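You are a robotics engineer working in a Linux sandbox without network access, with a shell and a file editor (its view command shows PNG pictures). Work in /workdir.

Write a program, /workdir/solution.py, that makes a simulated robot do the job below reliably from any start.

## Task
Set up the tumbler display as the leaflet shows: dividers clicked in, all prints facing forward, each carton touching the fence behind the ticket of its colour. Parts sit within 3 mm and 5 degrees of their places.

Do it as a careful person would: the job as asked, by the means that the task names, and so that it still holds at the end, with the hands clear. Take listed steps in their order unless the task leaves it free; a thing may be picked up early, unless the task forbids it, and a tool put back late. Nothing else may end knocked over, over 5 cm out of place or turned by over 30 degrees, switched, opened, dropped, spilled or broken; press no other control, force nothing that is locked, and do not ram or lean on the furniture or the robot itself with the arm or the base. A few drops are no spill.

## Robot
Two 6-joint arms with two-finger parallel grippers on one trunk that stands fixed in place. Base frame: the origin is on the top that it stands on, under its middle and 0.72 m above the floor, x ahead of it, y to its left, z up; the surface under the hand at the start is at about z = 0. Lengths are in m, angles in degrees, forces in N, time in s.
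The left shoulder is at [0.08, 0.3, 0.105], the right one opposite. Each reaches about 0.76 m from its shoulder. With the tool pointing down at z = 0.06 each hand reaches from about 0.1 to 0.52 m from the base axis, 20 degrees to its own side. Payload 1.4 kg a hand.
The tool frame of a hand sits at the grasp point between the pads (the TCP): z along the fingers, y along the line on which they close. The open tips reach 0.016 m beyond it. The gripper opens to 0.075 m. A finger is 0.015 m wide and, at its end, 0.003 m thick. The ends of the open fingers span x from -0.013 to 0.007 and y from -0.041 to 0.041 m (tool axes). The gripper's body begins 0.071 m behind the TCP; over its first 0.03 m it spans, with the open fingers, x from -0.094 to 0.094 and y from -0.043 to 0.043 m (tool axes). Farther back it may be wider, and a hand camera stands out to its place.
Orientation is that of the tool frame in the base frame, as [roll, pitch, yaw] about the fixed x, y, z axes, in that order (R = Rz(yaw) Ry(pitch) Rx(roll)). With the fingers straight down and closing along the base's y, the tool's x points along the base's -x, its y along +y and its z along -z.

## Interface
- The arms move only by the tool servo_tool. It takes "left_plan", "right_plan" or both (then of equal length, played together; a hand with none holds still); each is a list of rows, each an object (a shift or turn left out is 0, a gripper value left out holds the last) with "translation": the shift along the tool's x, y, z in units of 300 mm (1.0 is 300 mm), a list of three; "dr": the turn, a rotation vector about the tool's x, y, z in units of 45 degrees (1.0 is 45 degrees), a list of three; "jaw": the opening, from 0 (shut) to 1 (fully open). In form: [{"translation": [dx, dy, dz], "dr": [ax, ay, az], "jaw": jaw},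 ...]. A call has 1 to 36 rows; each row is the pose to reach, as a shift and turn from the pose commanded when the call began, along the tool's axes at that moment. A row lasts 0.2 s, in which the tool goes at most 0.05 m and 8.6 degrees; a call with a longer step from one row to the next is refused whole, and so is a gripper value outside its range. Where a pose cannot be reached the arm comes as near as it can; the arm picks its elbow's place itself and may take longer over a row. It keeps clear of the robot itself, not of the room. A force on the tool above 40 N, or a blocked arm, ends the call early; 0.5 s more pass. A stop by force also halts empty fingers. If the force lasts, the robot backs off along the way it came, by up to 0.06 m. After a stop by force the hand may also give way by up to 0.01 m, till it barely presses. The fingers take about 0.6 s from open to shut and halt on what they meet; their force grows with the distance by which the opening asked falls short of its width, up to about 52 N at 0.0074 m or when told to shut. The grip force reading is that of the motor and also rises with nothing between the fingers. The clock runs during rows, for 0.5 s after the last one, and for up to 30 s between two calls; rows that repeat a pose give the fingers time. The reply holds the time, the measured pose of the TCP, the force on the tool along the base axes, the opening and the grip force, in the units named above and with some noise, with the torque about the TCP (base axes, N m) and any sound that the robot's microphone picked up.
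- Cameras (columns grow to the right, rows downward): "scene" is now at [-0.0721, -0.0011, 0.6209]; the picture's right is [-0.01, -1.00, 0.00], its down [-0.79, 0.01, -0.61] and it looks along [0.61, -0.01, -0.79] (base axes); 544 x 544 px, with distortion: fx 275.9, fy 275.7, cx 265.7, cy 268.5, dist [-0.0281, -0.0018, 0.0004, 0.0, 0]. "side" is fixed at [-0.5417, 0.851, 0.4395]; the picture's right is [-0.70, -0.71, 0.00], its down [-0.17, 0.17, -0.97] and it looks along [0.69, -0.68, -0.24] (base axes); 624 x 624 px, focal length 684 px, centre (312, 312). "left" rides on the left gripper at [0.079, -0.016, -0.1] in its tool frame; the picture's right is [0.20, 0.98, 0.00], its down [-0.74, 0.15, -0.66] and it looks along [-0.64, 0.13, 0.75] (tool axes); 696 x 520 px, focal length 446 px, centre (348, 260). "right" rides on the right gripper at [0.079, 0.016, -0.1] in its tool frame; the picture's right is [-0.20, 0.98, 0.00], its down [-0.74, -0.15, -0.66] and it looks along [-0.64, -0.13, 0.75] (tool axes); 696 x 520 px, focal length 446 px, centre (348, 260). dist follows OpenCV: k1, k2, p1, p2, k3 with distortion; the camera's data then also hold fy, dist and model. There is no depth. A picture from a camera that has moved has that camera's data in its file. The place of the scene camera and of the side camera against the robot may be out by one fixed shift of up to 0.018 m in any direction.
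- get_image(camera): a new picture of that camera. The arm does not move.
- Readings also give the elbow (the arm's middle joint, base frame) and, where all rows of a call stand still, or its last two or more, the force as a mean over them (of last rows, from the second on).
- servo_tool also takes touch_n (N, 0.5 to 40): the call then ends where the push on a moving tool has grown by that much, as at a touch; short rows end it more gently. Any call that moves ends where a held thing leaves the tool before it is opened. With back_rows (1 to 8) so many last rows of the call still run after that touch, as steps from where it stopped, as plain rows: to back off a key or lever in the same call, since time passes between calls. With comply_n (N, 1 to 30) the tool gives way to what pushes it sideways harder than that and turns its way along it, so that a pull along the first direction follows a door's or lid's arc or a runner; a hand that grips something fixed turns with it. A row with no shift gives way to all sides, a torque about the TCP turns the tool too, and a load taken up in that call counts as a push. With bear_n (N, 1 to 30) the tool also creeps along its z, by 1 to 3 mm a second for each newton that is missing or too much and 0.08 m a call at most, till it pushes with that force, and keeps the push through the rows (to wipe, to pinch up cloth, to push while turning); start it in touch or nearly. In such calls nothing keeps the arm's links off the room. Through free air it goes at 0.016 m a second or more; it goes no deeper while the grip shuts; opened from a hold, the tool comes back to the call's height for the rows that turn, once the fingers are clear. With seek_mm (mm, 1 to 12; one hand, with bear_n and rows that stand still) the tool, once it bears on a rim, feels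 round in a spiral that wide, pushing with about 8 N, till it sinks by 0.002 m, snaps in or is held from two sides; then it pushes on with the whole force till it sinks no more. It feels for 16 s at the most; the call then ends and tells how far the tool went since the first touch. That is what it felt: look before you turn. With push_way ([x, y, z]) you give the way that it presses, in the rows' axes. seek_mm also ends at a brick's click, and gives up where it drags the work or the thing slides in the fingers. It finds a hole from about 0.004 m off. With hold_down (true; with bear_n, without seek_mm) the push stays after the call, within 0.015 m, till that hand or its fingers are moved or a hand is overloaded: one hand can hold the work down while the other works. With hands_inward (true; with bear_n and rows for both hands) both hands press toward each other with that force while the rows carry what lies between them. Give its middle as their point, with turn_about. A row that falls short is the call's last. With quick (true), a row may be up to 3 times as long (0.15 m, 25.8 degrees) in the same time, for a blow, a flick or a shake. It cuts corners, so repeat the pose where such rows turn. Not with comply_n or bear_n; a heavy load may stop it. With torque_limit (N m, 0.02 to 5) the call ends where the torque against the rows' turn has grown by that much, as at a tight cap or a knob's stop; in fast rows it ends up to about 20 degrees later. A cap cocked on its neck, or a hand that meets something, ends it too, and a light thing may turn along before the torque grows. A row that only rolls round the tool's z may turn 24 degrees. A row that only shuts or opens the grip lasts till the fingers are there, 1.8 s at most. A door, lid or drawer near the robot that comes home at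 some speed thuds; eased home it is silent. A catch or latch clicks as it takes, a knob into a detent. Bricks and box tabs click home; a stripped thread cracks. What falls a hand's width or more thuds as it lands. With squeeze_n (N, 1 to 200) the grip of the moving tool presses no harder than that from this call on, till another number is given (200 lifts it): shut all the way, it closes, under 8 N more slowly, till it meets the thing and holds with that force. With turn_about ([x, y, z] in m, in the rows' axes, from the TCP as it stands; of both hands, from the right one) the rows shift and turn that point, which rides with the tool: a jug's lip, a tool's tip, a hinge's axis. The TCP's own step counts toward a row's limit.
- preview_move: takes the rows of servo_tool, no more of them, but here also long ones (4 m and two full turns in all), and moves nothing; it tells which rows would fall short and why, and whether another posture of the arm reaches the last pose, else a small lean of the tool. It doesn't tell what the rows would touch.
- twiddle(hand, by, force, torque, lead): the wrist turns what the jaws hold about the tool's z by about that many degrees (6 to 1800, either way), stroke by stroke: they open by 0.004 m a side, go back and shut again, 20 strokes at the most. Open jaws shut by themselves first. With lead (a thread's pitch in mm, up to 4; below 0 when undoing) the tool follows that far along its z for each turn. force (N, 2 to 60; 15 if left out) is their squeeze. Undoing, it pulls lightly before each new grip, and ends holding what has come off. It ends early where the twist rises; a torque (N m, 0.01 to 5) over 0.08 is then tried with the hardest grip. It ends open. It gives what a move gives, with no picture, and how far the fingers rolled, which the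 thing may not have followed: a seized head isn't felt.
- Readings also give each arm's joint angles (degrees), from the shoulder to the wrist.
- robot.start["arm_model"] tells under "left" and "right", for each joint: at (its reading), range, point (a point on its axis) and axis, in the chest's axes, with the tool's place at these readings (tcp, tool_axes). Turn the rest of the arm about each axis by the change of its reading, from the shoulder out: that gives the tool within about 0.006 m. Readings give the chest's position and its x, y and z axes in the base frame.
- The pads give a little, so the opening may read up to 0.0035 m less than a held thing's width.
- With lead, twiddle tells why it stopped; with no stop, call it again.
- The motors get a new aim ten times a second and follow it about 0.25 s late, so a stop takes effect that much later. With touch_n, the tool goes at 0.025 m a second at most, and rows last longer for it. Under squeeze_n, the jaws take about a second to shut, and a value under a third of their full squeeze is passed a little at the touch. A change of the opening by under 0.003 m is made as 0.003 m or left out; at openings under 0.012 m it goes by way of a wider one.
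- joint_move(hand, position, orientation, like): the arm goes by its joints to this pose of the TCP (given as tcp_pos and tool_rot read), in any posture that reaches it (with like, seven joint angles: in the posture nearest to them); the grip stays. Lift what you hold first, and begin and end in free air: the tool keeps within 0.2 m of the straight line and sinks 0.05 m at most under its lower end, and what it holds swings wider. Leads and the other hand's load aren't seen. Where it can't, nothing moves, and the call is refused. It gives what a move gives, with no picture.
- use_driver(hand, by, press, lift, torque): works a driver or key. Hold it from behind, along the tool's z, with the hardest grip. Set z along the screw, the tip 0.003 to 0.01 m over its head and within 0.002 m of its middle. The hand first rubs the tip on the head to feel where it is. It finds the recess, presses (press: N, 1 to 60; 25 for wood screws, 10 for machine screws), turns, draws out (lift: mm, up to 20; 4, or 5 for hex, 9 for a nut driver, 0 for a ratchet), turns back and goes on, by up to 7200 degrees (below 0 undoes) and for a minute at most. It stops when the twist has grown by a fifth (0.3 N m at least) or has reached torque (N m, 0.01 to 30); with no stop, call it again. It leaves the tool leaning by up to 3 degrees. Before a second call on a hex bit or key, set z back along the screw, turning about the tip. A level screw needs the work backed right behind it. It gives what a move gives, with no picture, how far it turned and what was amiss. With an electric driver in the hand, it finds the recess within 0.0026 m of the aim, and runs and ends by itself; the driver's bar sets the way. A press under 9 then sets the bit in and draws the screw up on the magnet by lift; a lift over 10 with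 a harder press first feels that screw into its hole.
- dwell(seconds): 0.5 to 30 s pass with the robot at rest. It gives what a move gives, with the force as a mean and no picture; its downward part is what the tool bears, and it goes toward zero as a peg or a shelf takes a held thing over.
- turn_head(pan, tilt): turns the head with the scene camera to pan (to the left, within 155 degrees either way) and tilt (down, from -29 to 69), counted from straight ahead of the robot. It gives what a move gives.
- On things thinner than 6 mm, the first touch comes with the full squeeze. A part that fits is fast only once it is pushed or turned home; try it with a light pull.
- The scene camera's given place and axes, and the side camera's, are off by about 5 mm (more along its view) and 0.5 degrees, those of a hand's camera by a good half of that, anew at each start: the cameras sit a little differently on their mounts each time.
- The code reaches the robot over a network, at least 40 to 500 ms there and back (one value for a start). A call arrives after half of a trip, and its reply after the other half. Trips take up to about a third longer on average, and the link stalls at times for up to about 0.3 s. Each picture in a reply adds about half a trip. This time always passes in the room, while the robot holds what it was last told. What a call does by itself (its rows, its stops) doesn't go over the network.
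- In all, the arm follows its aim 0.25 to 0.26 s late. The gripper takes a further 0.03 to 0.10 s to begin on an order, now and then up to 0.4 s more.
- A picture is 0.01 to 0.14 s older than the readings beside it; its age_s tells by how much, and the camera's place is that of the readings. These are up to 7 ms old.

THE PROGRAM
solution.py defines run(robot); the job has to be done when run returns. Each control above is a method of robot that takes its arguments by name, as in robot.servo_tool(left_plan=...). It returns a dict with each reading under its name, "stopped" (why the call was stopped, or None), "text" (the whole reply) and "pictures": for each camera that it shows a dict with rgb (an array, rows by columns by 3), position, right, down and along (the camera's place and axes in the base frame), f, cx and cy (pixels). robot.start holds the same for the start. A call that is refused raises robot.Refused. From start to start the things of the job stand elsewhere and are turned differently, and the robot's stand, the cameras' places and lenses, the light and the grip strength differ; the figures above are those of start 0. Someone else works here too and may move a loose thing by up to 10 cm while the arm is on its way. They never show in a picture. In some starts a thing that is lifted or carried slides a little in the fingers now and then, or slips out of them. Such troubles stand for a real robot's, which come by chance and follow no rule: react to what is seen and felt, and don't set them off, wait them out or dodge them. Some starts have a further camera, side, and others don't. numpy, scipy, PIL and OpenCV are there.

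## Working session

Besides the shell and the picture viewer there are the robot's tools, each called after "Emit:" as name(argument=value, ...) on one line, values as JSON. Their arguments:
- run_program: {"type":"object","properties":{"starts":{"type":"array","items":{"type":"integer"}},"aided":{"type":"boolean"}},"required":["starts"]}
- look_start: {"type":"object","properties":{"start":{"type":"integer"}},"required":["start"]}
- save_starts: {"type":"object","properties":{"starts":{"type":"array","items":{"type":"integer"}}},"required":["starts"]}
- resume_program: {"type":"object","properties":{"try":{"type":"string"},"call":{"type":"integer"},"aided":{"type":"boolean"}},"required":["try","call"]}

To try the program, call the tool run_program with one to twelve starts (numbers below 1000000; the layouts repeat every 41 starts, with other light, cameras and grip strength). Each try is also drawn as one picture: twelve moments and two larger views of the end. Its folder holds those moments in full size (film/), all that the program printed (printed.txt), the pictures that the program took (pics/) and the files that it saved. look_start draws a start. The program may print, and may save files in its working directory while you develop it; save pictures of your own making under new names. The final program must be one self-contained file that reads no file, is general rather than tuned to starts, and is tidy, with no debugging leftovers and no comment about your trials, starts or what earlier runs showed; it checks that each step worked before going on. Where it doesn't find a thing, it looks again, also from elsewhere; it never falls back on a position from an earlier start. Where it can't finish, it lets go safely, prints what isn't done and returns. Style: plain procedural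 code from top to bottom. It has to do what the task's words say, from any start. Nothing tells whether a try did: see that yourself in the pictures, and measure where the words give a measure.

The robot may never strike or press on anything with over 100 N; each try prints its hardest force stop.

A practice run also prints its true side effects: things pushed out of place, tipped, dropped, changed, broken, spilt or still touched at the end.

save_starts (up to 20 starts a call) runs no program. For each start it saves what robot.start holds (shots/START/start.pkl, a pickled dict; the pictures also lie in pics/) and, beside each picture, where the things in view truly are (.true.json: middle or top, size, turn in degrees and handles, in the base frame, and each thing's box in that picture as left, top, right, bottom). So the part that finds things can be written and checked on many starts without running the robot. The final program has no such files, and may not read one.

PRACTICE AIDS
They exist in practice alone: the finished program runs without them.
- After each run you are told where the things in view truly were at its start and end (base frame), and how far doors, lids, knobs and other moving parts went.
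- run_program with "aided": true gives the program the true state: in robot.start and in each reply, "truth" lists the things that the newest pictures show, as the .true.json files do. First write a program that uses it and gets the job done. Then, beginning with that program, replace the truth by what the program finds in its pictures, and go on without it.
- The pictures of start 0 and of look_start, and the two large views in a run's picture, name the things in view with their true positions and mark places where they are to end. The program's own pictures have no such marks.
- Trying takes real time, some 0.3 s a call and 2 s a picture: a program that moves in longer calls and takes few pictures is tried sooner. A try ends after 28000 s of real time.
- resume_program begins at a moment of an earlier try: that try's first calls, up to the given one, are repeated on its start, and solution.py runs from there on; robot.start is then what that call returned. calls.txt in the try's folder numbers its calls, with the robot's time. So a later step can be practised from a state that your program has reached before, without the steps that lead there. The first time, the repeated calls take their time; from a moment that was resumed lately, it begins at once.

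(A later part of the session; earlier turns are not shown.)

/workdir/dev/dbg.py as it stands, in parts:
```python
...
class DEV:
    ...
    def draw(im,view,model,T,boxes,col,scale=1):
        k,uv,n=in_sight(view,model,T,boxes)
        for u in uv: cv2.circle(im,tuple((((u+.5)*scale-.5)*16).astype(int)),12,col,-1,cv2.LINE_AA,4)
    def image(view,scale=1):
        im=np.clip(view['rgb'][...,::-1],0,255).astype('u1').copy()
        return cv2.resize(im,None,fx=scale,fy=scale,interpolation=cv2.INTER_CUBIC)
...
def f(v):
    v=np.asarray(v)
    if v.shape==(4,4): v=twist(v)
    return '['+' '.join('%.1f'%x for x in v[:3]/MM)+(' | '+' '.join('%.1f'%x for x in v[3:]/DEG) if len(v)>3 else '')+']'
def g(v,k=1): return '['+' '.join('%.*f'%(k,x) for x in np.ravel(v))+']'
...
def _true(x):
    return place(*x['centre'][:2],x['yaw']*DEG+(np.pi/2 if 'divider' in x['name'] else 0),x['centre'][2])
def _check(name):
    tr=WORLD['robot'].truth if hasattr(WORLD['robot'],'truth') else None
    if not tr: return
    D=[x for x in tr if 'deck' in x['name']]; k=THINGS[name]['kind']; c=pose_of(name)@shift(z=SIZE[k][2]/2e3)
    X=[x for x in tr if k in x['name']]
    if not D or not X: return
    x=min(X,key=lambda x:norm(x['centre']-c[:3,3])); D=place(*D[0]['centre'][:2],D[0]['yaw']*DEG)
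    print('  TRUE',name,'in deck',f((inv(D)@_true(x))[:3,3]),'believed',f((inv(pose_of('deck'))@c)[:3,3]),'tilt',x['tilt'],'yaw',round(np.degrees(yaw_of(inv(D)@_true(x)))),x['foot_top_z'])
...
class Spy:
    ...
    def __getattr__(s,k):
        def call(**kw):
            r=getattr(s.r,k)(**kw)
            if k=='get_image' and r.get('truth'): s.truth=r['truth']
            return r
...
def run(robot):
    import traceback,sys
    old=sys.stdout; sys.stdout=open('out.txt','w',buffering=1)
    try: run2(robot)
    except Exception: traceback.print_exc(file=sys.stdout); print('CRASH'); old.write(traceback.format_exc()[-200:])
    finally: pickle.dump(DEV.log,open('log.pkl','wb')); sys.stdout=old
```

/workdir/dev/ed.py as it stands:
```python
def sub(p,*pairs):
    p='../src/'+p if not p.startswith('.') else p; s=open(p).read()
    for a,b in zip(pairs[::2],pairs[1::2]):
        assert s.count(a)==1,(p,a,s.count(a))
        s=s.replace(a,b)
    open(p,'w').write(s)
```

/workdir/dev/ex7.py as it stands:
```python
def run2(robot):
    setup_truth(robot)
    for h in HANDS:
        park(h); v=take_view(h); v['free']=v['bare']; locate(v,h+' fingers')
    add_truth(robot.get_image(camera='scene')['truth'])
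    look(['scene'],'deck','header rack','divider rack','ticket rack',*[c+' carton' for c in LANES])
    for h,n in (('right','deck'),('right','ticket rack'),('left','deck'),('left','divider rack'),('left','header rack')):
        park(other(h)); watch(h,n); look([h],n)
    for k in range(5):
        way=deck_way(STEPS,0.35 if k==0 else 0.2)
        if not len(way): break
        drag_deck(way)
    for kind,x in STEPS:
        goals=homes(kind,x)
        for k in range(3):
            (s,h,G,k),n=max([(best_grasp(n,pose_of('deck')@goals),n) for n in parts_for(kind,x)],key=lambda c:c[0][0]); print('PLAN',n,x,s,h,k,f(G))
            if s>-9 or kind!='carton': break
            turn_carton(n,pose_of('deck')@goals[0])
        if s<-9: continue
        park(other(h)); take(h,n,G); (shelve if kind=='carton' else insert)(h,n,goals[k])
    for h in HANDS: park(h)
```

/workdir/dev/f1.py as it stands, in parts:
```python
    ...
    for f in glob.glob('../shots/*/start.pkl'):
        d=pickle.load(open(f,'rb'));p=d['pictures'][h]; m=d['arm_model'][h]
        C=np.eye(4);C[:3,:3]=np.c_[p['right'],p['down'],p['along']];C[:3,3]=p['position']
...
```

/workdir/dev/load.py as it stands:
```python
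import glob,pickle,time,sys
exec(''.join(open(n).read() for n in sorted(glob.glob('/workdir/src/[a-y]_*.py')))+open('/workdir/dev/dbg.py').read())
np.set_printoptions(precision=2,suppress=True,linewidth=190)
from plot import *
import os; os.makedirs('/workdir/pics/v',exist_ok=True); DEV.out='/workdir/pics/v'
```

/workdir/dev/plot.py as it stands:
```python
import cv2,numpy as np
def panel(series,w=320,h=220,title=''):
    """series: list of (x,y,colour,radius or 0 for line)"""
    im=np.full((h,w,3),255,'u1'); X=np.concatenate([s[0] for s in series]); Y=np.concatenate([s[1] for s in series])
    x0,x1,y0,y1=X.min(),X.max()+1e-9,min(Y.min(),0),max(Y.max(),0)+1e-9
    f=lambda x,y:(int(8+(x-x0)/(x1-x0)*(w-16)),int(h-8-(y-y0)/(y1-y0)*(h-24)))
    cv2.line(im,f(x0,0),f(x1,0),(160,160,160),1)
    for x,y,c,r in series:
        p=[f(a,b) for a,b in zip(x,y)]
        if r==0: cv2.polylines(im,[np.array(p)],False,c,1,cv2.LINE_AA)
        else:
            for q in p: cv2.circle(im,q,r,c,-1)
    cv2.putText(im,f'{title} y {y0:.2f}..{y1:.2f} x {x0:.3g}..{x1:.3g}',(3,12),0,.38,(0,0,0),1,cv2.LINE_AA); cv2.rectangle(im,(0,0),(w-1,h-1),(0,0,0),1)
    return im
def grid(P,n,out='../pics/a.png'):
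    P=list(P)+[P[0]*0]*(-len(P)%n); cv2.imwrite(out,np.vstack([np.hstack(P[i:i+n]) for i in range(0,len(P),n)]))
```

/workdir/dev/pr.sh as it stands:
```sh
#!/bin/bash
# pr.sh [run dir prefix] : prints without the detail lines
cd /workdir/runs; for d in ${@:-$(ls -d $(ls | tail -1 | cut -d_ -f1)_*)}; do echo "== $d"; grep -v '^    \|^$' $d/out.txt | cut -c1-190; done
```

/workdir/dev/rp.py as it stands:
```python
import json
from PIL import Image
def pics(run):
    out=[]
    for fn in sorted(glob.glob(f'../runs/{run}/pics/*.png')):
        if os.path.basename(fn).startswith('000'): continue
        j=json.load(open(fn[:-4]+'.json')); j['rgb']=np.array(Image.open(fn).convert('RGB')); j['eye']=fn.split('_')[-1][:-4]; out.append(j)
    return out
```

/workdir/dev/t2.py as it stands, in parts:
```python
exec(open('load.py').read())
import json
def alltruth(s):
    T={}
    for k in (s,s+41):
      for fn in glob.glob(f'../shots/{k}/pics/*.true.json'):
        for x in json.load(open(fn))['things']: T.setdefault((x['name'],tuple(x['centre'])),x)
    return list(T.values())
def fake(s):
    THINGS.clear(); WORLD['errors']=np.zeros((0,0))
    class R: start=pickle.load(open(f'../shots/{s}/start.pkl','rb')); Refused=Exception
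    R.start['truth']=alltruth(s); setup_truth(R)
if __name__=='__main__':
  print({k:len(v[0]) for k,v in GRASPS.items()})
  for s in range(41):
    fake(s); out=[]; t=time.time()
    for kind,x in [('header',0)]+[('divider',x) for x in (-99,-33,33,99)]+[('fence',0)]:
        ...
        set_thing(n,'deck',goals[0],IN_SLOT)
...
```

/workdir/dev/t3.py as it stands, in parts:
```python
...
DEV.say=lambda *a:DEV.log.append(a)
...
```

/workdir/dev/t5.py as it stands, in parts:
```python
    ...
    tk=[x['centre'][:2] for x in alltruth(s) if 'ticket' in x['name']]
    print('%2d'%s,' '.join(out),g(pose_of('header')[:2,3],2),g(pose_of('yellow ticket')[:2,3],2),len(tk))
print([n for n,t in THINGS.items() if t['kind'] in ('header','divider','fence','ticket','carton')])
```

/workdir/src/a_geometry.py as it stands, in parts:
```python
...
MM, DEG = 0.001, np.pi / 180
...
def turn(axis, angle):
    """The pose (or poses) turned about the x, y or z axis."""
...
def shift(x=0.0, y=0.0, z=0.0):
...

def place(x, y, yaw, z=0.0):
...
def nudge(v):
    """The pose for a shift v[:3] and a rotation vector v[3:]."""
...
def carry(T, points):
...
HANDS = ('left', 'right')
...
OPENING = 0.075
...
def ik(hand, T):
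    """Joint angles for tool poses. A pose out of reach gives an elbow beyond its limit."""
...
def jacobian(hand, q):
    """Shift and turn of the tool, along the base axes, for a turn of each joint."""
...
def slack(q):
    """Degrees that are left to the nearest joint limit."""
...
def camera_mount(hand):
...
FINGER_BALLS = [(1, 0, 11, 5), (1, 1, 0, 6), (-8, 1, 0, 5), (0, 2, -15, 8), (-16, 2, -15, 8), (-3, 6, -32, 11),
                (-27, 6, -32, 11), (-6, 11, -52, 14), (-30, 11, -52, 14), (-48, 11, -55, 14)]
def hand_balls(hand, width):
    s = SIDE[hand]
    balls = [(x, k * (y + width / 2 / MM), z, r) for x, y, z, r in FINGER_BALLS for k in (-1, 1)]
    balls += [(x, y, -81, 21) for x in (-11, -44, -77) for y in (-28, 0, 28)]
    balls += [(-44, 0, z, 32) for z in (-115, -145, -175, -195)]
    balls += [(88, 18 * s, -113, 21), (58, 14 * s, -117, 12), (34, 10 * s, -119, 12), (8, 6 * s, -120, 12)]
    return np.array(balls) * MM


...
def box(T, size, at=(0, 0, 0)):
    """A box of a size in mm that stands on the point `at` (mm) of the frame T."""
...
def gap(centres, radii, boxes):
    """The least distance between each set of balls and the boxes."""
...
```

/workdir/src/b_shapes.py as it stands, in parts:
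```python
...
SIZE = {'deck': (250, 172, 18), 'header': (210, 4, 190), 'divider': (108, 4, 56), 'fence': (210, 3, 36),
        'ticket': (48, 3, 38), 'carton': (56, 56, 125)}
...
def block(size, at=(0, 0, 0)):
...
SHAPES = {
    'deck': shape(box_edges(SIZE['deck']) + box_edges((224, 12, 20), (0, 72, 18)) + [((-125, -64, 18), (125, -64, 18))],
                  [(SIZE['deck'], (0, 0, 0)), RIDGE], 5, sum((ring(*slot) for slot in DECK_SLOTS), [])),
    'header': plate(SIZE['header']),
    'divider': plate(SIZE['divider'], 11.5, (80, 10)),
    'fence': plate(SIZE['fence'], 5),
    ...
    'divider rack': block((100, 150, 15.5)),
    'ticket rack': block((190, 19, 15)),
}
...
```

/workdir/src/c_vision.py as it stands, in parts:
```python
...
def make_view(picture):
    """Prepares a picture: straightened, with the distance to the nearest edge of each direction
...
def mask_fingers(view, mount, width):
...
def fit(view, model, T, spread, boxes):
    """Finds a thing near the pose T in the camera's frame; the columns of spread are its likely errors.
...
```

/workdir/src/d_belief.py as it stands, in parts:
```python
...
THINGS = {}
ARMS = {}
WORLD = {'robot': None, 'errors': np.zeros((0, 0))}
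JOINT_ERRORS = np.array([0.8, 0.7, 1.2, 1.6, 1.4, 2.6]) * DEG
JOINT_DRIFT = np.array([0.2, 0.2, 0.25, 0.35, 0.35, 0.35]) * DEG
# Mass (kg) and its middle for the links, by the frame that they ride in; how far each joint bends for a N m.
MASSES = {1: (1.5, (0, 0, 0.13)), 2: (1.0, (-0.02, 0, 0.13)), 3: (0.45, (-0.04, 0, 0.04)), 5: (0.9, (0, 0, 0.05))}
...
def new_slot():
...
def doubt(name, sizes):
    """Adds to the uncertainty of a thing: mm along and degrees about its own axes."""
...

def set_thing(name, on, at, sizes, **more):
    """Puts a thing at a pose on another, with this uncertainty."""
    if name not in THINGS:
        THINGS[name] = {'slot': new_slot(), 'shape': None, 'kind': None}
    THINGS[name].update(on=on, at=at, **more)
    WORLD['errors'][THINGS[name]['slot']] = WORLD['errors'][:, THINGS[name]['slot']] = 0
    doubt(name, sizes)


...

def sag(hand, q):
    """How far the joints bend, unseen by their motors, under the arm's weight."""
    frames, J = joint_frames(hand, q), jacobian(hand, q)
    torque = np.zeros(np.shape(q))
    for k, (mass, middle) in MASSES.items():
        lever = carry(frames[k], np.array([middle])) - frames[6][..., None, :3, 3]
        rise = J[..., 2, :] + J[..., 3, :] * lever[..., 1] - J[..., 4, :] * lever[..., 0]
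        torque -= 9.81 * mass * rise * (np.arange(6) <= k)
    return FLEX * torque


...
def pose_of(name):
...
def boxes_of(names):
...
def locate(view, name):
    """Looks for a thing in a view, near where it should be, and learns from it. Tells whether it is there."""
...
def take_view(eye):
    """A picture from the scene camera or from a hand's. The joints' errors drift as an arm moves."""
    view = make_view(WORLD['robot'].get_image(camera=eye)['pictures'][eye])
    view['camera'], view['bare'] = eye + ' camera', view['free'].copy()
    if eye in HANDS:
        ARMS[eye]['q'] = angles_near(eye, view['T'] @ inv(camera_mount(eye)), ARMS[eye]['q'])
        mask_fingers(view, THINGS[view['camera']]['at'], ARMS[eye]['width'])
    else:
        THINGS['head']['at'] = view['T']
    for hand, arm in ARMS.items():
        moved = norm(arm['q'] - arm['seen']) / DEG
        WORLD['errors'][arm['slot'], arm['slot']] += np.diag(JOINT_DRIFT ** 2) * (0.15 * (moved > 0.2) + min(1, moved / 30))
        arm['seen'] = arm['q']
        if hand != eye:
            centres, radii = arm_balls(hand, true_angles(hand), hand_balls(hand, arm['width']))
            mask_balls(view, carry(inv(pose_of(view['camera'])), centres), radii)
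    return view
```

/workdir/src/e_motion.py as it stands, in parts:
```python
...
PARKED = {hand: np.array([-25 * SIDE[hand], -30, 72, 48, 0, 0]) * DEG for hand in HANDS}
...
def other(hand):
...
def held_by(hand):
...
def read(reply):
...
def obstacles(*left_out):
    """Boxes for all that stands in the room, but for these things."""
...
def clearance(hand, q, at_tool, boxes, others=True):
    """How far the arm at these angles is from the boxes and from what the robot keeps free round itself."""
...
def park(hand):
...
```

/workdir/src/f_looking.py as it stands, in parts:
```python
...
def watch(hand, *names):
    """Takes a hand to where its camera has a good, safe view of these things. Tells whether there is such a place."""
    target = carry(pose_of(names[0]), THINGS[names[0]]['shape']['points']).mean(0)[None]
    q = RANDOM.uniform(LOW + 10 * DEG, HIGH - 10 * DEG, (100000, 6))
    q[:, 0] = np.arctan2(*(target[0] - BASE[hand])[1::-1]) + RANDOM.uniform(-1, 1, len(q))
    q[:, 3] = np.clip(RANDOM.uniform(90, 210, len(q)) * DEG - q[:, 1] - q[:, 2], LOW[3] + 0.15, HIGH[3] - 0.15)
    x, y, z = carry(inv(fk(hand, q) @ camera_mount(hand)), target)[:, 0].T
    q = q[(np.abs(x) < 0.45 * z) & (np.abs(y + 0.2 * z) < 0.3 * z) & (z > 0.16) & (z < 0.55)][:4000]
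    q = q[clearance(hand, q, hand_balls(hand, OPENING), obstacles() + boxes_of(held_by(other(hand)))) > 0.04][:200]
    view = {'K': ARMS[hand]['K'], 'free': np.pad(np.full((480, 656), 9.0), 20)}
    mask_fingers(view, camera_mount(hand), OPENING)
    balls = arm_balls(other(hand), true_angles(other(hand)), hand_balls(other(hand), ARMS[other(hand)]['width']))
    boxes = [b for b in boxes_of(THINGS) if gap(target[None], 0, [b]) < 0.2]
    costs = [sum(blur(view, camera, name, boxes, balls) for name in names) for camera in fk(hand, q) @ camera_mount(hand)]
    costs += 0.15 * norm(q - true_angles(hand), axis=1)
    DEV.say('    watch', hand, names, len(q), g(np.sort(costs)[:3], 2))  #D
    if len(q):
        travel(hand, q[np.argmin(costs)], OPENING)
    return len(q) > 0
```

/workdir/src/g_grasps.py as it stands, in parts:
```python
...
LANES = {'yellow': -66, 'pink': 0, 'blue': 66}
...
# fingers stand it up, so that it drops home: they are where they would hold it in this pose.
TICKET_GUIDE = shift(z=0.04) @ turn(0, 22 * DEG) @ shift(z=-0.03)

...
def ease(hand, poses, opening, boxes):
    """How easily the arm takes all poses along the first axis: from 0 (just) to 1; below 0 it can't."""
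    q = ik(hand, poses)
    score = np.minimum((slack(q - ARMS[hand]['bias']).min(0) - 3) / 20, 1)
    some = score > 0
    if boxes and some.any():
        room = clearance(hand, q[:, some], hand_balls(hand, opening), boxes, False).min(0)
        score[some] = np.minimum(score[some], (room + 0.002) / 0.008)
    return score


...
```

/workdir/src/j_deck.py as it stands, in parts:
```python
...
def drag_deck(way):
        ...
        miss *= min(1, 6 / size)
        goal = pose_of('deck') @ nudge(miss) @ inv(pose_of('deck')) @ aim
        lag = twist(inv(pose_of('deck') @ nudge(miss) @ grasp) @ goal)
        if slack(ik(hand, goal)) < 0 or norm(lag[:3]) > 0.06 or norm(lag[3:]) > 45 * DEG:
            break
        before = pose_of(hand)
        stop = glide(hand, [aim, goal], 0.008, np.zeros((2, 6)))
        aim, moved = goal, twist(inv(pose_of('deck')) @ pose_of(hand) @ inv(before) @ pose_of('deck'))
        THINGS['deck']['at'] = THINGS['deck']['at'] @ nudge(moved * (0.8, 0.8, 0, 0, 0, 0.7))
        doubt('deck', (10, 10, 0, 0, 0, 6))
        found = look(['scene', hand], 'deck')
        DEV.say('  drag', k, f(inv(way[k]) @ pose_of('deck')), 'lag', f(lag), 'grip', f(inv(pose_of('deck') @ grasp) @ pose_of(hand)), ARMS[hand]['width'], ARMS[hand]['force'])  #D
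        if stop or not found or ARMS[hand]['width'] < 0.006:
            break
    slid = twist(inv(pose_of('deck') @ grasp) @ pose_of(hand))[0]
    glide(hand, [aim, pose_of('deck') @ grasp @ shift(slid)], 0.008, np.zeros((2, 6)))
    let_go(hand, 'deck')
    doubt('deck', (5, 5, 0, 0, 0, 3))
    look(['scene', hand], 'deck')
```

View /workdir/pics/a.png

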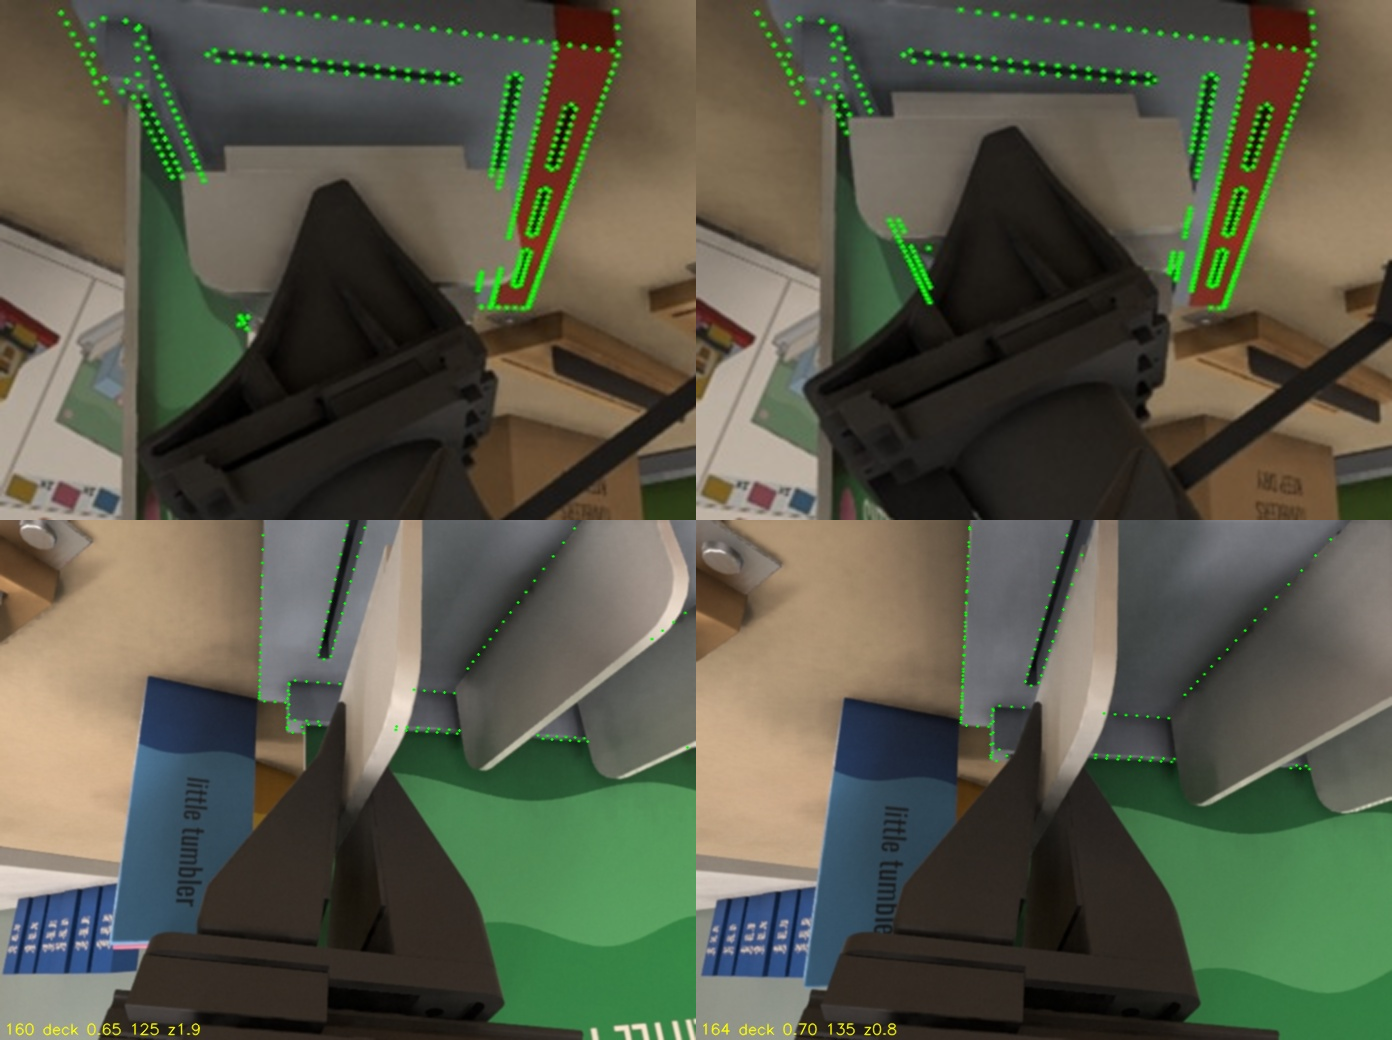

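```bash
cd /workdir/dev; ./pr.sh 023_start13 | grep "TRUE divider [012]\|PLAN\|press" | cut -c1-110 | head -32; python3 - <<'E'
import cv2,numpy as np
fs=[('023_start13',161),('023_start13',165),('023_start13',169),('023_start13',167)]
ims=[cv2.imread(f'../runs/{r}/v{n:03d}.jpg') for r,n in fs]
a=[cv2.resize(i[:173,50:282],None,fx=3,fy=3,interpolation=cv2.INTER_CUBIC) for i in ims]
im=np.vstack([np.hstack(a[:2]),np.hstack(a[2:])]); cv2.imwrite('../pics/a.png',im)
E
```

```text
PLAN header 0 0.5878720861487668 right 0 [80.0 -0.0 130.0 | -137.9 0.0 115.7]
  press 5 [0.7 1.6 -2.8 | 0.2 -0.3 -0.2] [-0.4 -1.   3.9] []
PLAN divider 0 -99 0.9293287414133847 left 0 [0.0 0.0 35.7 | 0.0 157.5 0.0]
  TRUE divider 0 in deck [-98.7 8.3 79.0] believed [-98.2 7.6 79.2] tilt 11 yaw 91 [0.044, 0.114]
  TRUE divider 0 in deck [-97.1 9.6 52.0] believed [-96.6 10.3 53.0] tilt 8 yaw 90 [0.02, 0.085]
  TRUE divider 0 in deck [-96.0 5.3 41.0] believed [-96.1 5.6 41.1] tilt 9 yaw 90 [0.008, 0.074]
  TRUE divider 0 in deck [-98.0 7.6 43.0] believed [-99.2 9.3 41.6] tilt 0 yaw 90 [0.015, 0.071]
  press 12 [0.3 -0.7 3.5 | -0.4 -0.5 -0.2] [-10.9   6.1  10.1] []
  press 18 [-0.4 -1.9 1.9 | -0.4 -0.3 -0.4] [-7.2  5.7 16.7] []
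  press 24 [-2.3 -2.9 -2.2 | -0.6 0.3 -0.7] [-10.5   8.3  20.2] []
  press 30 [-4.8 -3.6 -7.1 | -0.9 1.0 -0.7] [-9.7  6.9 23.8] []
  press 35 [-5.0 -4.6 -8.4 | -0.9 1.0 -0.8] [-7.3  5.5 30.6] []
  TRUE divider 0 in deck [-99.4 7.7 43.0] believed [-99.6 10.0 41.8] tilt 1 yaw 89 [0.015, 0.072]
  TRUE divider 0 in deck [-98.8 7.7 37.0] believed [-97.7 12.7 40.8] tilt 0 yaw 90 [0.009, 0.066]
PLAN divider 1 -33 0.9159346867083048 left 0 [0.0 0.0 35.7 | 0.0 157.5 0.0]
  TRUE divider 1 in deck [-29.6 2.4 80.0] believed [-31.9 3.2 78.6] tilt 9 yaw 92 [0.048, 0.113]
  TRUE divider 1 in deck [-28.7 8.8 58.0] believed [-30.0 9.0 56.7] tilt 10 yaw 91 [0.023, 0.092]
  TRUE divider 1 in deck [-28.9 4.5 43.0] believed [-30.5 4.4 42.1] tilt 11 yaw 91 [0.008, 0.078]
  TRUE divider 1 in deck [-32.3 6.8 37.0] believed [-33.7 7.6 36.1] tilt 1 yaw 90 [0.008, 0.066]
  press 12 [-2.8 -1.6 -2.4 | -0.4 0.3 -0.2] [-4.3  4.   9.1] []
  press 18 [-4.8 -2.2 -4.2 | -0.4 0.9 -0.3] [-8.6  7.6 13.9] []
  press 24 [-5.3 -1.9 -5.4 | -0.5 1.0 -0.3] [-3.4  3.5 20.5] []
  press 30 [-9.0 -3.9 -12.6 | -0.6 2.1 -0.5] [-5.8  5.  23.5] []
  press 35 [-9.4 -4.6 -13.6 | -0.8 2.2 -0.7] [-3.6  4.2 29.3] []
  TRUE divider 1 in deck [-32.3 6.8 37.0] believed [-33.7 7.9 35.9] tilt 1 yaw 90 [0.008, 0.066]
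  TRUE divider 1 in deck [-32.3 8.2 37.0] believed [-33.8 8.5 36.0] tilt 0 yaw 90 [0.009, 0.065]
PLAN divider 2 33 0.9081632653061225 left 0 [0.0 0.0 35.0 | 0.0 150.0 0.0]
  TRUE divider 2 in deck [32.1 6.7 77.0] believed [30.5 4.9 75.9] tilt 9 yaw 92 [0.045, 0.11]
  TRUE divider 2 in deck [36.5 12.2 54.0] believed [36.0 10.2 53.0] tilt 8 yaw 90 [0.022, 0.086]
  TRUE divider 2 in deck [43.4 6.3 50.0] believed [43.2 5.0 49.1] tilt 8 yaw 90 [0.016, 0.083]
  TRUE divider 2 in deck [34.3 10.1 54.0] believed [34.0 8.8 53.4] tilt 8 yaw 90 [0.022, 0.087]
  TRUE divider 2 in deck [35.6 5.8 41.0] believed [35.8 2.4 41.8] tilt 7 yaw 90 [0.009, 0.074]
```

View /workdir/pics/a.png

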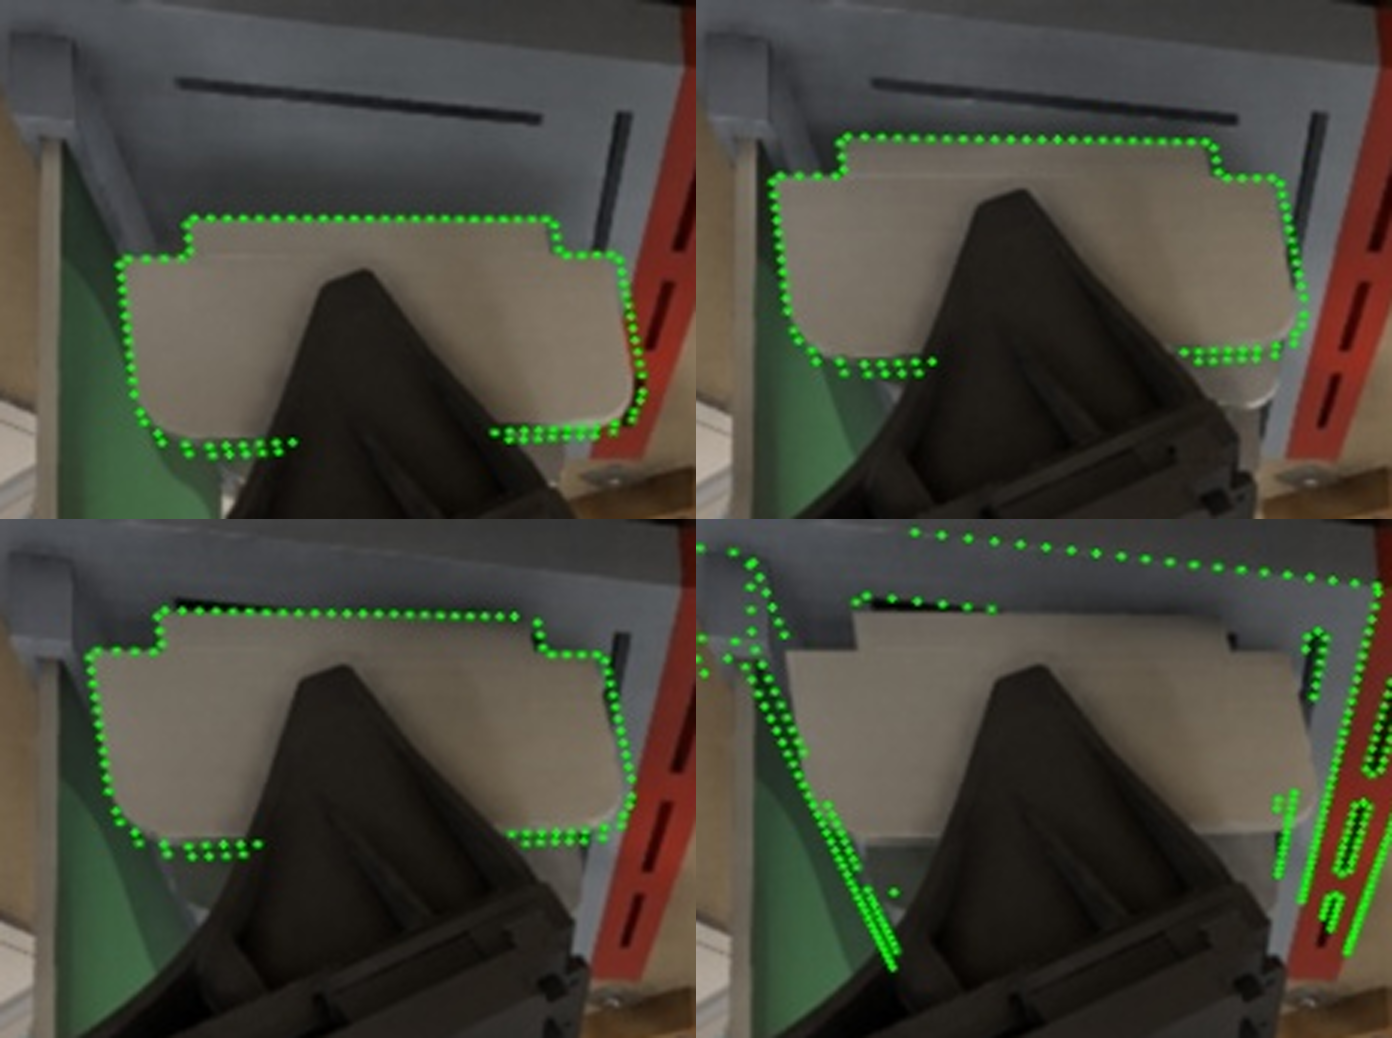

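```bash
cd /workdir/dev; cat > an20.py <<'E'
exec(open('load.py').read()); exec(open('rp.py').read())
def which(run,n,P):
    v=cv2.resize(cv2.imread(f'../runs/{run}/v{n:03d}.jpg')[...,::-1],(87,65)).astype(float)
    return min(P,key=lambda p:np.abs(cv2.resize(p['rgb'],(87,65))-v).mean())
if __name__=='__main__':
  P=pics('023_start13'); D=place(.391,-.019,-133*DEG)
  for n,c,t in ((161,(99.3,6.4,74),(7.5,-5.1)),(165,(101.6,12.7,56),(7.3,-5.6)),(169,(110,8.2,50),(5.8,-5.8))):
    p=which('023_start13',n,P); v=make_view(p); mask_fingers(v,camera_mount('right'),.075)
    T=inv(v['T'])@D; S=np.diag([8*MM]*3+[2*DEG]*3)
    bx=[box(np.eye(4),*b) for b in SHAPES['deck']['blocks']]+[box(shift(0,.072,.007),SIZE['header'])]+[box(place(x*MM,.008,np.pi/2,.008),SIZE['divider']) for x in (-99,-33,33,c[0])]
    for k in range(2):
        z,info,sh,ct=fit(v,SHAPES['deck'],T,S,bx); T=T@nudge(S@z); S=S/3
    print(n,p['f'],p.get('dist'),'deck',sh,ct,f(inv(T)))
    X=shift(*np.array(c)*MM)@turn(2,np.pi/2)@turn(0,t[0]*DEG)@turn(1,t[1]*DEG)@shift(z=-.028)
    S=np.diag([4*MM]*3+[1*DEG]*3); z,info,sh,ct=fit(v,SHAPES['divider'],T@X,S,[box(np.eye(4),*b) for b in SHAPES['divider']['blocks']])
    print('   div',sh,ct,f((X@nudge(S@z)@shift(z=.028))[:3,3]),c,f(S@z),f(np.sqrt(np.diag(S@inv(info)@S))))
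E
python3 an20.py
```

```text
161 446.1 None deck 0.7530103833564352 337 [411.8 0.7 231.9 | 79.5 -63.4 -48.0]
   div 0.7259354756553731 124 [98.7 5.9 74.4] (99.3, 6.4, 74) [-0.4 0.8 0.4 | 0.4 -0.1 0.1] [0.2 0.8 0.6 | 0.5 0.5 0.7]
165 446.1 None deck 0.6192068975143343 348 [411.6 18.6 238.9 | 77.5 -65.0 -44.5]
   div 0.672411178507407 124 [105.9 17.0 56.5] (101.6, 12.7, 56) [3.3 -4.4 0.6 | -0.3 2.2 -0.9] [0.3 1.0 0.8 | 0.5 0.5 0.7]
169 446.1 None deck 0.6650305156151327 338 [407.7 11.7 241.2 | 79.2 -64.7 -45.3]
   div 0.702675834414902 124 [111.5 10.1 51.4] (110, 8.2, 50) [1.6 -1.9 1.3 | -1.1 0.9 -0.1] [0.2 0.8 0.7 | 0.5 0.5 0.6]
```

```bash
cd /workdir/dev; cat > an21.py <<'E'
exec(open('an20.py').read().split("if __name__")[0])
P=pics('023_start13'); D=place(.391,-.019,-133*DEG); n,c,t=(161,(99.3,6.4,74),(7.5,-5.1))
p=which('023_start13',n,P); v=make_view(p); mask_fingers(v,camera_mount('right'),.075)
T=inv(v['T'])@D; S=np.diag([8*MM]*3+[2*DEG]*3)
bx=[box(np.eye(4),*b) for b in SHAPES['deck']['blocks']]+[box(shift(0,.072,.007),SIZE['header'])]+[box(place(x*MM,.008,np.pi/2,.008),SIZE['divider']) for x in (-99,-33,33,c[0])]
for k in range(2):
    z,info,sh,ct=fit(v,SHAPES['deck'],T,S,bx); T=T@nudge(S@z); S=S/3
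im=DEV.image(v,3); DEV.draw(im,v,SHAPES['deck'],T,bx,(0,255,0),3)
X=shift(*np.array(c)*MM)@turn(2,np.pi/2)@turn(0,t[0]*DEG)@turn(1,t[1]*DEG)@shift(z=-.028)
b=[box(np.eye(4),*b) for b in SHAPES['divider']['blocks']]
S=np.diag([4*MM]*3+[1*DEG]*3); z,info,sh,ct=fit(v,SHAPES['divider'],T@X,S,b); DEV.draw(im,v,SHAPES['divider'],T@X@nudge(S@z),b,(0,0,255),3)
a=cv2.resize(cv2.imread('../runs/023_start13/v159.jpg'),None,fx=3,fy=3,interpolation=cv2.INTER_CUBIC)
cv2.imwrite('../pics/a.png',np.vstack([im[:520,60:1000],a[:520,60:1000]]))
E
python3 an21.py
```

```text
(no output)
```

View /workdir/pics/a.png

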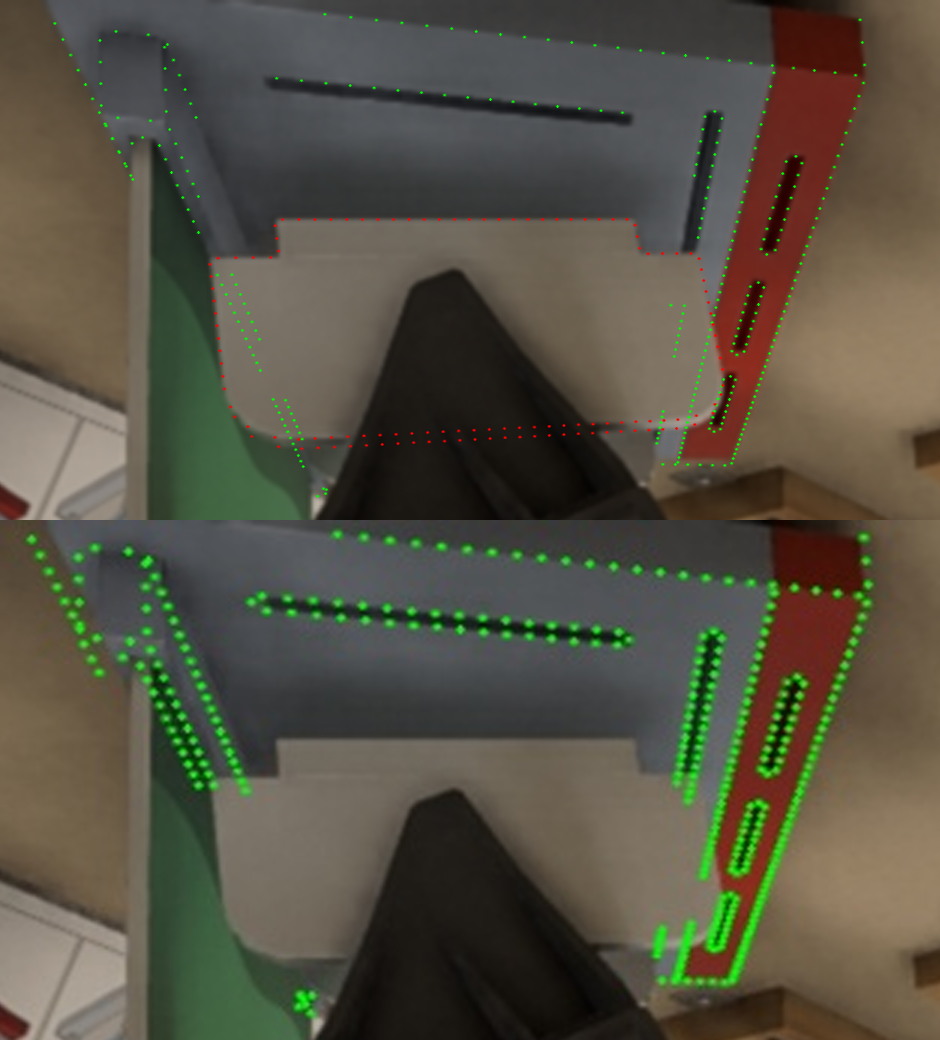

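```bash
cd /workdir/dev; cat ed.py
cat >> dbg.py <<'E'
DEV.ops=[]; DEV.depth=0; DEV.pics=0
def _logged(fn):
    def call(*a,**k):
        if not DEV.depth: DEV.ops.append((fn.__name__,a,k,{h:(m['q'],m['width']) for h,m in ARMS.items() if 'q' in m},DEV.pics))
        DEV.depth+=1
        try: return fn(*a,**k)
        finally: DEV.depth-=1
    return call
def calibrate(h):
    v=take_view(h); v['free']=v['bare']; locate(v,h+' fingers')
if 'REPLAY' not in globals():
    for _n in ('look','set_thing','move_to','doubt','slid','calibrate','displace'): globals()[_n]=_logged(globals()[_n])
E
python3 - <<'E'
from ed import sub
sub('./dbg.py',"            if k=='get_image' and r.get('truth')","            DEV.pics+=k=='get_image'\n            if k=='get_image' and r.get('truth')",
 "    if not tr: return\n","    if not tr: return\n    DEV.ops.append(('check',name,tr))\n",
 "    finally: pickle.dump(DEV.log,open('log.pkl','wb'))","    finally: pickle.dump(DEV.ops,open('ops.pkl','wb')); pickle.dump(DEV.log,open('log.pkl','wb'))")
sub('./ex7.py',"park(h); v=take_view(h); v['free']=v['bare']; locate(v,h+' fingers')","park(h); calibrate(h)",
 "    for h in HANDS: park(h)\n","    for h in HANDS: park(h)\n    print('END',[(x['name'],x['tilt']) for x in robot.get_image(camera='scene')['truth']])\n")
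sub('d_belief.py',"def sag(hand, q):",'''def displace(name, v, sizes):
    """Allows for a thing having been moved by about v, along and about its own axes."""
    THINGS[name]['at'] = THINGS[name]['at'] @ nudge(v)
    doubt(name, sizes)


def sag(hand, q):''',
"""        WORLD['errors'][arm['slot'], arm['slot']] += np.diag(JOINT_DRIFT ** 2) * (0.15 * (moved > 0.2) + min(1, moved / 30))
""","""        J = jacobian(hand, arm['q'])
        spread = np.c_[np.diag(JOINT_DRIFT), np.linalg.solve(J.T @ J + 1e-4 * np.eye(6), J[:3].T) * TOOL_DRIFT * min(1, moved / 30)]
        WORLD['errors'][arm['slot'], arm['slot']] += spread @ spread.T * (0.15 * (moved > 0.2) + min(1, moved / 30))
""",
"# Mass (kg)","TOOL_DRIFT = 3.5 * MM\n# Mass (kg)")
sub('j_deck.py',"""        THINGS['deck']['at'] = THINGS['deck']['at'] @ nudge(moved * (0.8, 0.8, 0, 0, 0, 0.7))
        doubt('deck', (10, 10, 0, 0, 0, 6))
""","""        displace('deck', moved * (0.8, 0.8, 0, 0, 0, 0.7), (10, 10, 0, 0, 0, 6))
""")
sub('f_looking.py',"""    q = q[clearance(hand, q, hand_balls(hand, OPENING), obstacles() + boxes_of(held_by(other(hand)))) > 0.04][:200]
""","""    room = clearance(hand, q, hand_balls(hand, OPENING), obstacles() + boxes_of(held_by(other(hand))))
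    q = q[room > max(0.012, min(0.04, 0.7 * room.max(initial=0)))][:200]
""")
sub('a_geometry.py',"    balls += [(-44, 0, z, 32)","    balls += [(-85, y, -80, 12) for y in (-35, -12, 12, 35)] + [(-44, 0, z, 32)")
sub('g_grasps.py',"(room + 0.002) / 0.008)\n    return score","(room + 0.002) / 0.016)\n    return score",
 "TICKET_GUIDE = shift(z=0.04)","TICKET_GUIDE = shift(0, -0.0025, 0.04)")
sub('b_shapes.py',"block((190, 19, 15))","block((192, 26, 15))")
E
cat > replay.py <<'E'
REPLAY=1
exec(open('load.py').read()); exec(open('rp.py').read())
def replay(run,each=None,show=False):
    ops=pickle.load(open(f'../runs/{run}/ops.pkl','rb')); fs=[n for n in sorted(glob.glob(f'../runs/{run}/pics/*.png'),key=lambda n:int(os.path.basename(n).split('_')[0])) if not os.path.basename(n).startswith('000')]
    class R:
        k=0
        def get_image(s,camera):
            fn=fs[s.k]; s.k+=1; assert fn.endswith(camera+'.png'),(fn,camera)
            j=json.load(open(fn[:-4]+'.json')); j['rgb']=np.array(Image.open(fn).convert('RGB')); return {'pictures':{camera:j}}
    THINGS.clear(); WORLD['errors']=np.zeros((0,0)); WORLD['robot']=r=R(); errs=[]; DEV.n=0
    for h in HANDS:
        ARMS[h]=dict(bias=np.zeros(6),slot=new_slot(),q=PARKED[h],seen=PARKED[h],width=.075); WORLD['errors'][ARMS[h]['slot'],ARMS[h]['slot']]=np.diag(JOINT_ERRORS**2)
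    for op in ops:
        if op[0]=='check':
            _,name,tr=op; D=[x for x in tr if 'deck' in x['name']]; k=THINGS[name]['kind']; c=pose_of(name)@shift(z=SIZE[k][2]/2e3); X=[x for x in tr if k in x['name']]
            if D and X:
                x=min(X,key=lambda x:norm(x['centre']-c[:3,3])); e=(inv(pose_of('deck'))@c)[:3,3]-(inv(place(*D[0]['centre'][:2],D[0]['yaw']*DEG))@_true(x))[:3,3]; errs.append((name,DEV.n,e))
                if show: print('  ERR',name,f(e))
            continue
        fn,a,k,arms,r.k=op
        for h,(q,w) in arms.items(): ARMS[h].update(q=q,width=w)
        if fn=='set_thing' and k.get('kind') in SHAPES: k=dict(k,shape=SHAPES[k['kind']])
        if each: each(fn,a)
        globals()[fn](*a,**k)
    return errs
def summary(errs):
    by={}
    for n,v,e in errs: by.setdefault(n,[]).append(norm(e)/MM)
    return ' '.join('%s %.1f/%.1f'%(n[:3]+n[-1],np.mean(v),max(v)) for n,v in by.items())
if __name__=='__main__':
    for run in sys.argv[1:]:
        if len(sys.argv)>2: DEV.located=lambda *a:None
        t=time.time(); print(run,summary(replay(run,show=len(sys.argv)==2)),'%.0fs'%(time.time()-t),flush=True)
E
python3 t3.py 0 1 7 8 9 10 13 14 15 17
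```

```text
def sub(p,*pairs):
    p='../src/'+p if not p.startswith('.') else p; s=open(p).read()
    for a,b in zip(pairs[::2],pairs[1::2]):
        assert s.count(a)==1,(p,a,s.count(a))
        s=s.replace(a,b)
    open(p,'w').write(s)
0 [279 31 -168] -0.30 3 ('[299 11 -138]', '[0.25 0.25 3.73 0.04]') 1s
1 [335 -71 -161] -1.00 6 ('[375 -111 -101]', '[0.20 0.14 7.46 0.04]') 2s
7 [242 31 -158] -0.02 2 ('[282 11 -138]', '[0.25 0.25 3.15 0.04]') 2s
8 [305 -28 160] -1.00 6 ('[345 -8 -140]', '[0.25 0.25 7.15 0.04]') 1s
9 [303 16 -5] -1.00 10 ('[263 16 -105]', '[0.25 0.25 12.55 0.05]') 1s
10 [333 18 13] -1.00 12 ('[273 18 -107]', '[0.25 0.25 13.28 0.04]') 1s
13 [366 6 -171] -0.56 3 ('[366 6 -141]', '[0.25 0.25 3.00 0.04]') 1s
14 [337 -209 73] -1.00 12 ('[317 -189 -47]', '[0.17 0.17 13.31 0.04]') 1s
15 [302 -273 -21] -0.06 3 ('[322 -233 -51]', '[0.20 0.20 4.19 0.03]') 2s
17 [265 -250 -91] -0.33 3 ('[305 -230 -61]', '[0.20 0.20 5.17 0.02]') 2s
```

```bash
cd /workdir/dev; cat > t6.py <<'E'
exec(open('t2.py').read().split("if __name__")[0])
print([(j['range']) for j in pickle.load(open('../shots/5/start.pkl','rb'))['arm_model']['left']['joints']] if 0 else '')
def rep(s,n,spots,back,lift,skip=()):
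    fake(s); k=THINGS[n]['kind']
    for h in HANDS: ARMS[h]['q']=PARKED[h]
    G=pose_of(n)@np.array([turn(2,fc)@shift(x*MM,0,z*MM)@turn(1,np.pi+a*DEG) for x,z,a in spots for fc in (0,np.pi)]); S=[(sp,fc) for sp in spots for fc in (0,1)]
    body=hand_balls('right',0)[2*len(FINGER_BALLS):]; ok=gap(carry(G,body[:,:3]),body[:,3],boxes_of([n]))>.003
    P=np.stack([G,G@shift(z=-back),shift(z=lift)@G])
    for h in HANDS:
        q=ik(h,P); sl=slack(q); room=clearance(h,q,hand_balls(h,.02),obstacles(n,'deck',*skip),False)/MM
        sc=np.where(ok,np.minimum(sl.min(0),room.min(0)),-999); i=sc.argmax()
        print(s,n,h,'n',(sc>2).sum(),'best',S[i],g(sl[:,i],0),g(room[:,i],0),g(q[0,i]/DEG,0))
H=[(x,z,a) for x in range(-90,91,15) for z in (160,170,180) for a in range(-70,71,5)]+[(k*x,z,k*a) for k in (-1,1) for x in (80,92) for z in (50,70,100,130,160) for a in range(20,101,5)]
for s in (0,4,5,23,33,12): rep(s,'header',H,.04,.025)
T=[(x,z,a) for x in (-15,-8,0,8,15) for z in (30,34,37) for a in range(-75,76,5)]
for s,n in ((6,'blue ticket'),(12,'yellow ticket'),(19,'yellow ticket'),(14,'blue ticket')): rep(s,n,T,.025,.02,[c+' carton' for c in LANES])
E
python3 t6.py; python3 - <<'E'
import pickle
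m=pickle.load(open('/workdir/shots/5/start.pkl','rb'))['arm_model']['right']
print([j['range'] for j in (m['joints'] if 'joints' in m else m)])
E
```

```text
0 header left n 0 best ((90, 160, -20), 0) [-11 -26 -24] [82 97 90] [-10 43 35 99 20 79]
0 header right n 34 best ((-80, 130, -80), 1) [32 29 29] [47 54 66] [41 55 55 -5 -48 -11]
4 header left n 76 best ((80, 70, 35), 1) [27 16 21] [20 40 36] [11 19 107 61 34 -77]
4 header right n 0 best ((-45, 160, -25), 1) [-8 -8 -8] [-4 2 3] [49 56 14 90 -16 -38]
5 header left n 0 best ((80, 70, 35), 0) [10 -0 5] [20 40 35] [-15 44 69 78 -34 72]
5 header right n 0 best ((-90, 160, -70), 1) [-8 -8 -8] [44 43 51] [48 71 14 32 -39 -17]
23 header left n 0 best ((90, 160, -20), 0) [-11 -26 -24] [82 97 86] [-10 43 35 99 20 79]
23 header right n 0 best ((-80, 130, -100), 1) [31 26 31] [0 -0 0] [39 60 69 -54 -49 12]
33 header left n 0 best ((90, 160, -20), 0) [-11 -26 -24] [64 86 69] [-10 43 35 99 20 79]
33 header right n 6 best ((-80, 100, -85), 1) [30 27 30] [4 4 4] [40 57 64 -24 -50 -6]
12 header left n 0 best ((-90, 160, -70), 1) [-6 -8 -8] [-7 -2 14] [-38 63 16 82 -69 -69]
12 header right n 75 best ((-92, 160, -70), 1) [53 64 48] [41 42 41] [36 36 75 -1 -9 -3]
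6 blue ticket left n 0 best ((-15, 34, -75), 0) [50 47 53] [-40 -31 -40] [-82 41 103 -38 7 2]
6 blue ticket right n 0 best ((15, 34, 25), 0) [18 12 12] [-14 -8 -14] [-67 -12 145 70 -9 21]
12 yellow ticket left n 102 best ((0, 37, -50), 0) [40 38 40] [14 18 18] [-78 13 118 16 40 45]
12 yellow ticket right n 294 best ((0, 37, -50), 1) [21 22 25] [14 19 28] [118 -33 154 40 47 65]
19 yellow ticket left n 0 best ((-15, 37, -60), 0) [-8 -8 -8] [-36 -29 -30] [-81 81 14 25 8 5]
19 yellow ticket right n 255 best ((0, 37, -50), 0) [19 21 23] [14 19 28] [-50 -30 156 11 29 28]
14 blue ticket left n 0 best ((-15, 34, -60), 0) [-5 23 -8] [-18 -19 -15] [-79 78 17 25 9 5]
14 blue ticket right n 259 best ((8, 37, -45), 0) [20 25 24] [14 14 22] [-20 -42 155 48 42 63]Traceback (most recent call last):
  File "<stdin>", line 3, in <module>
TypeError: string indices must be integers, not 'str'
```

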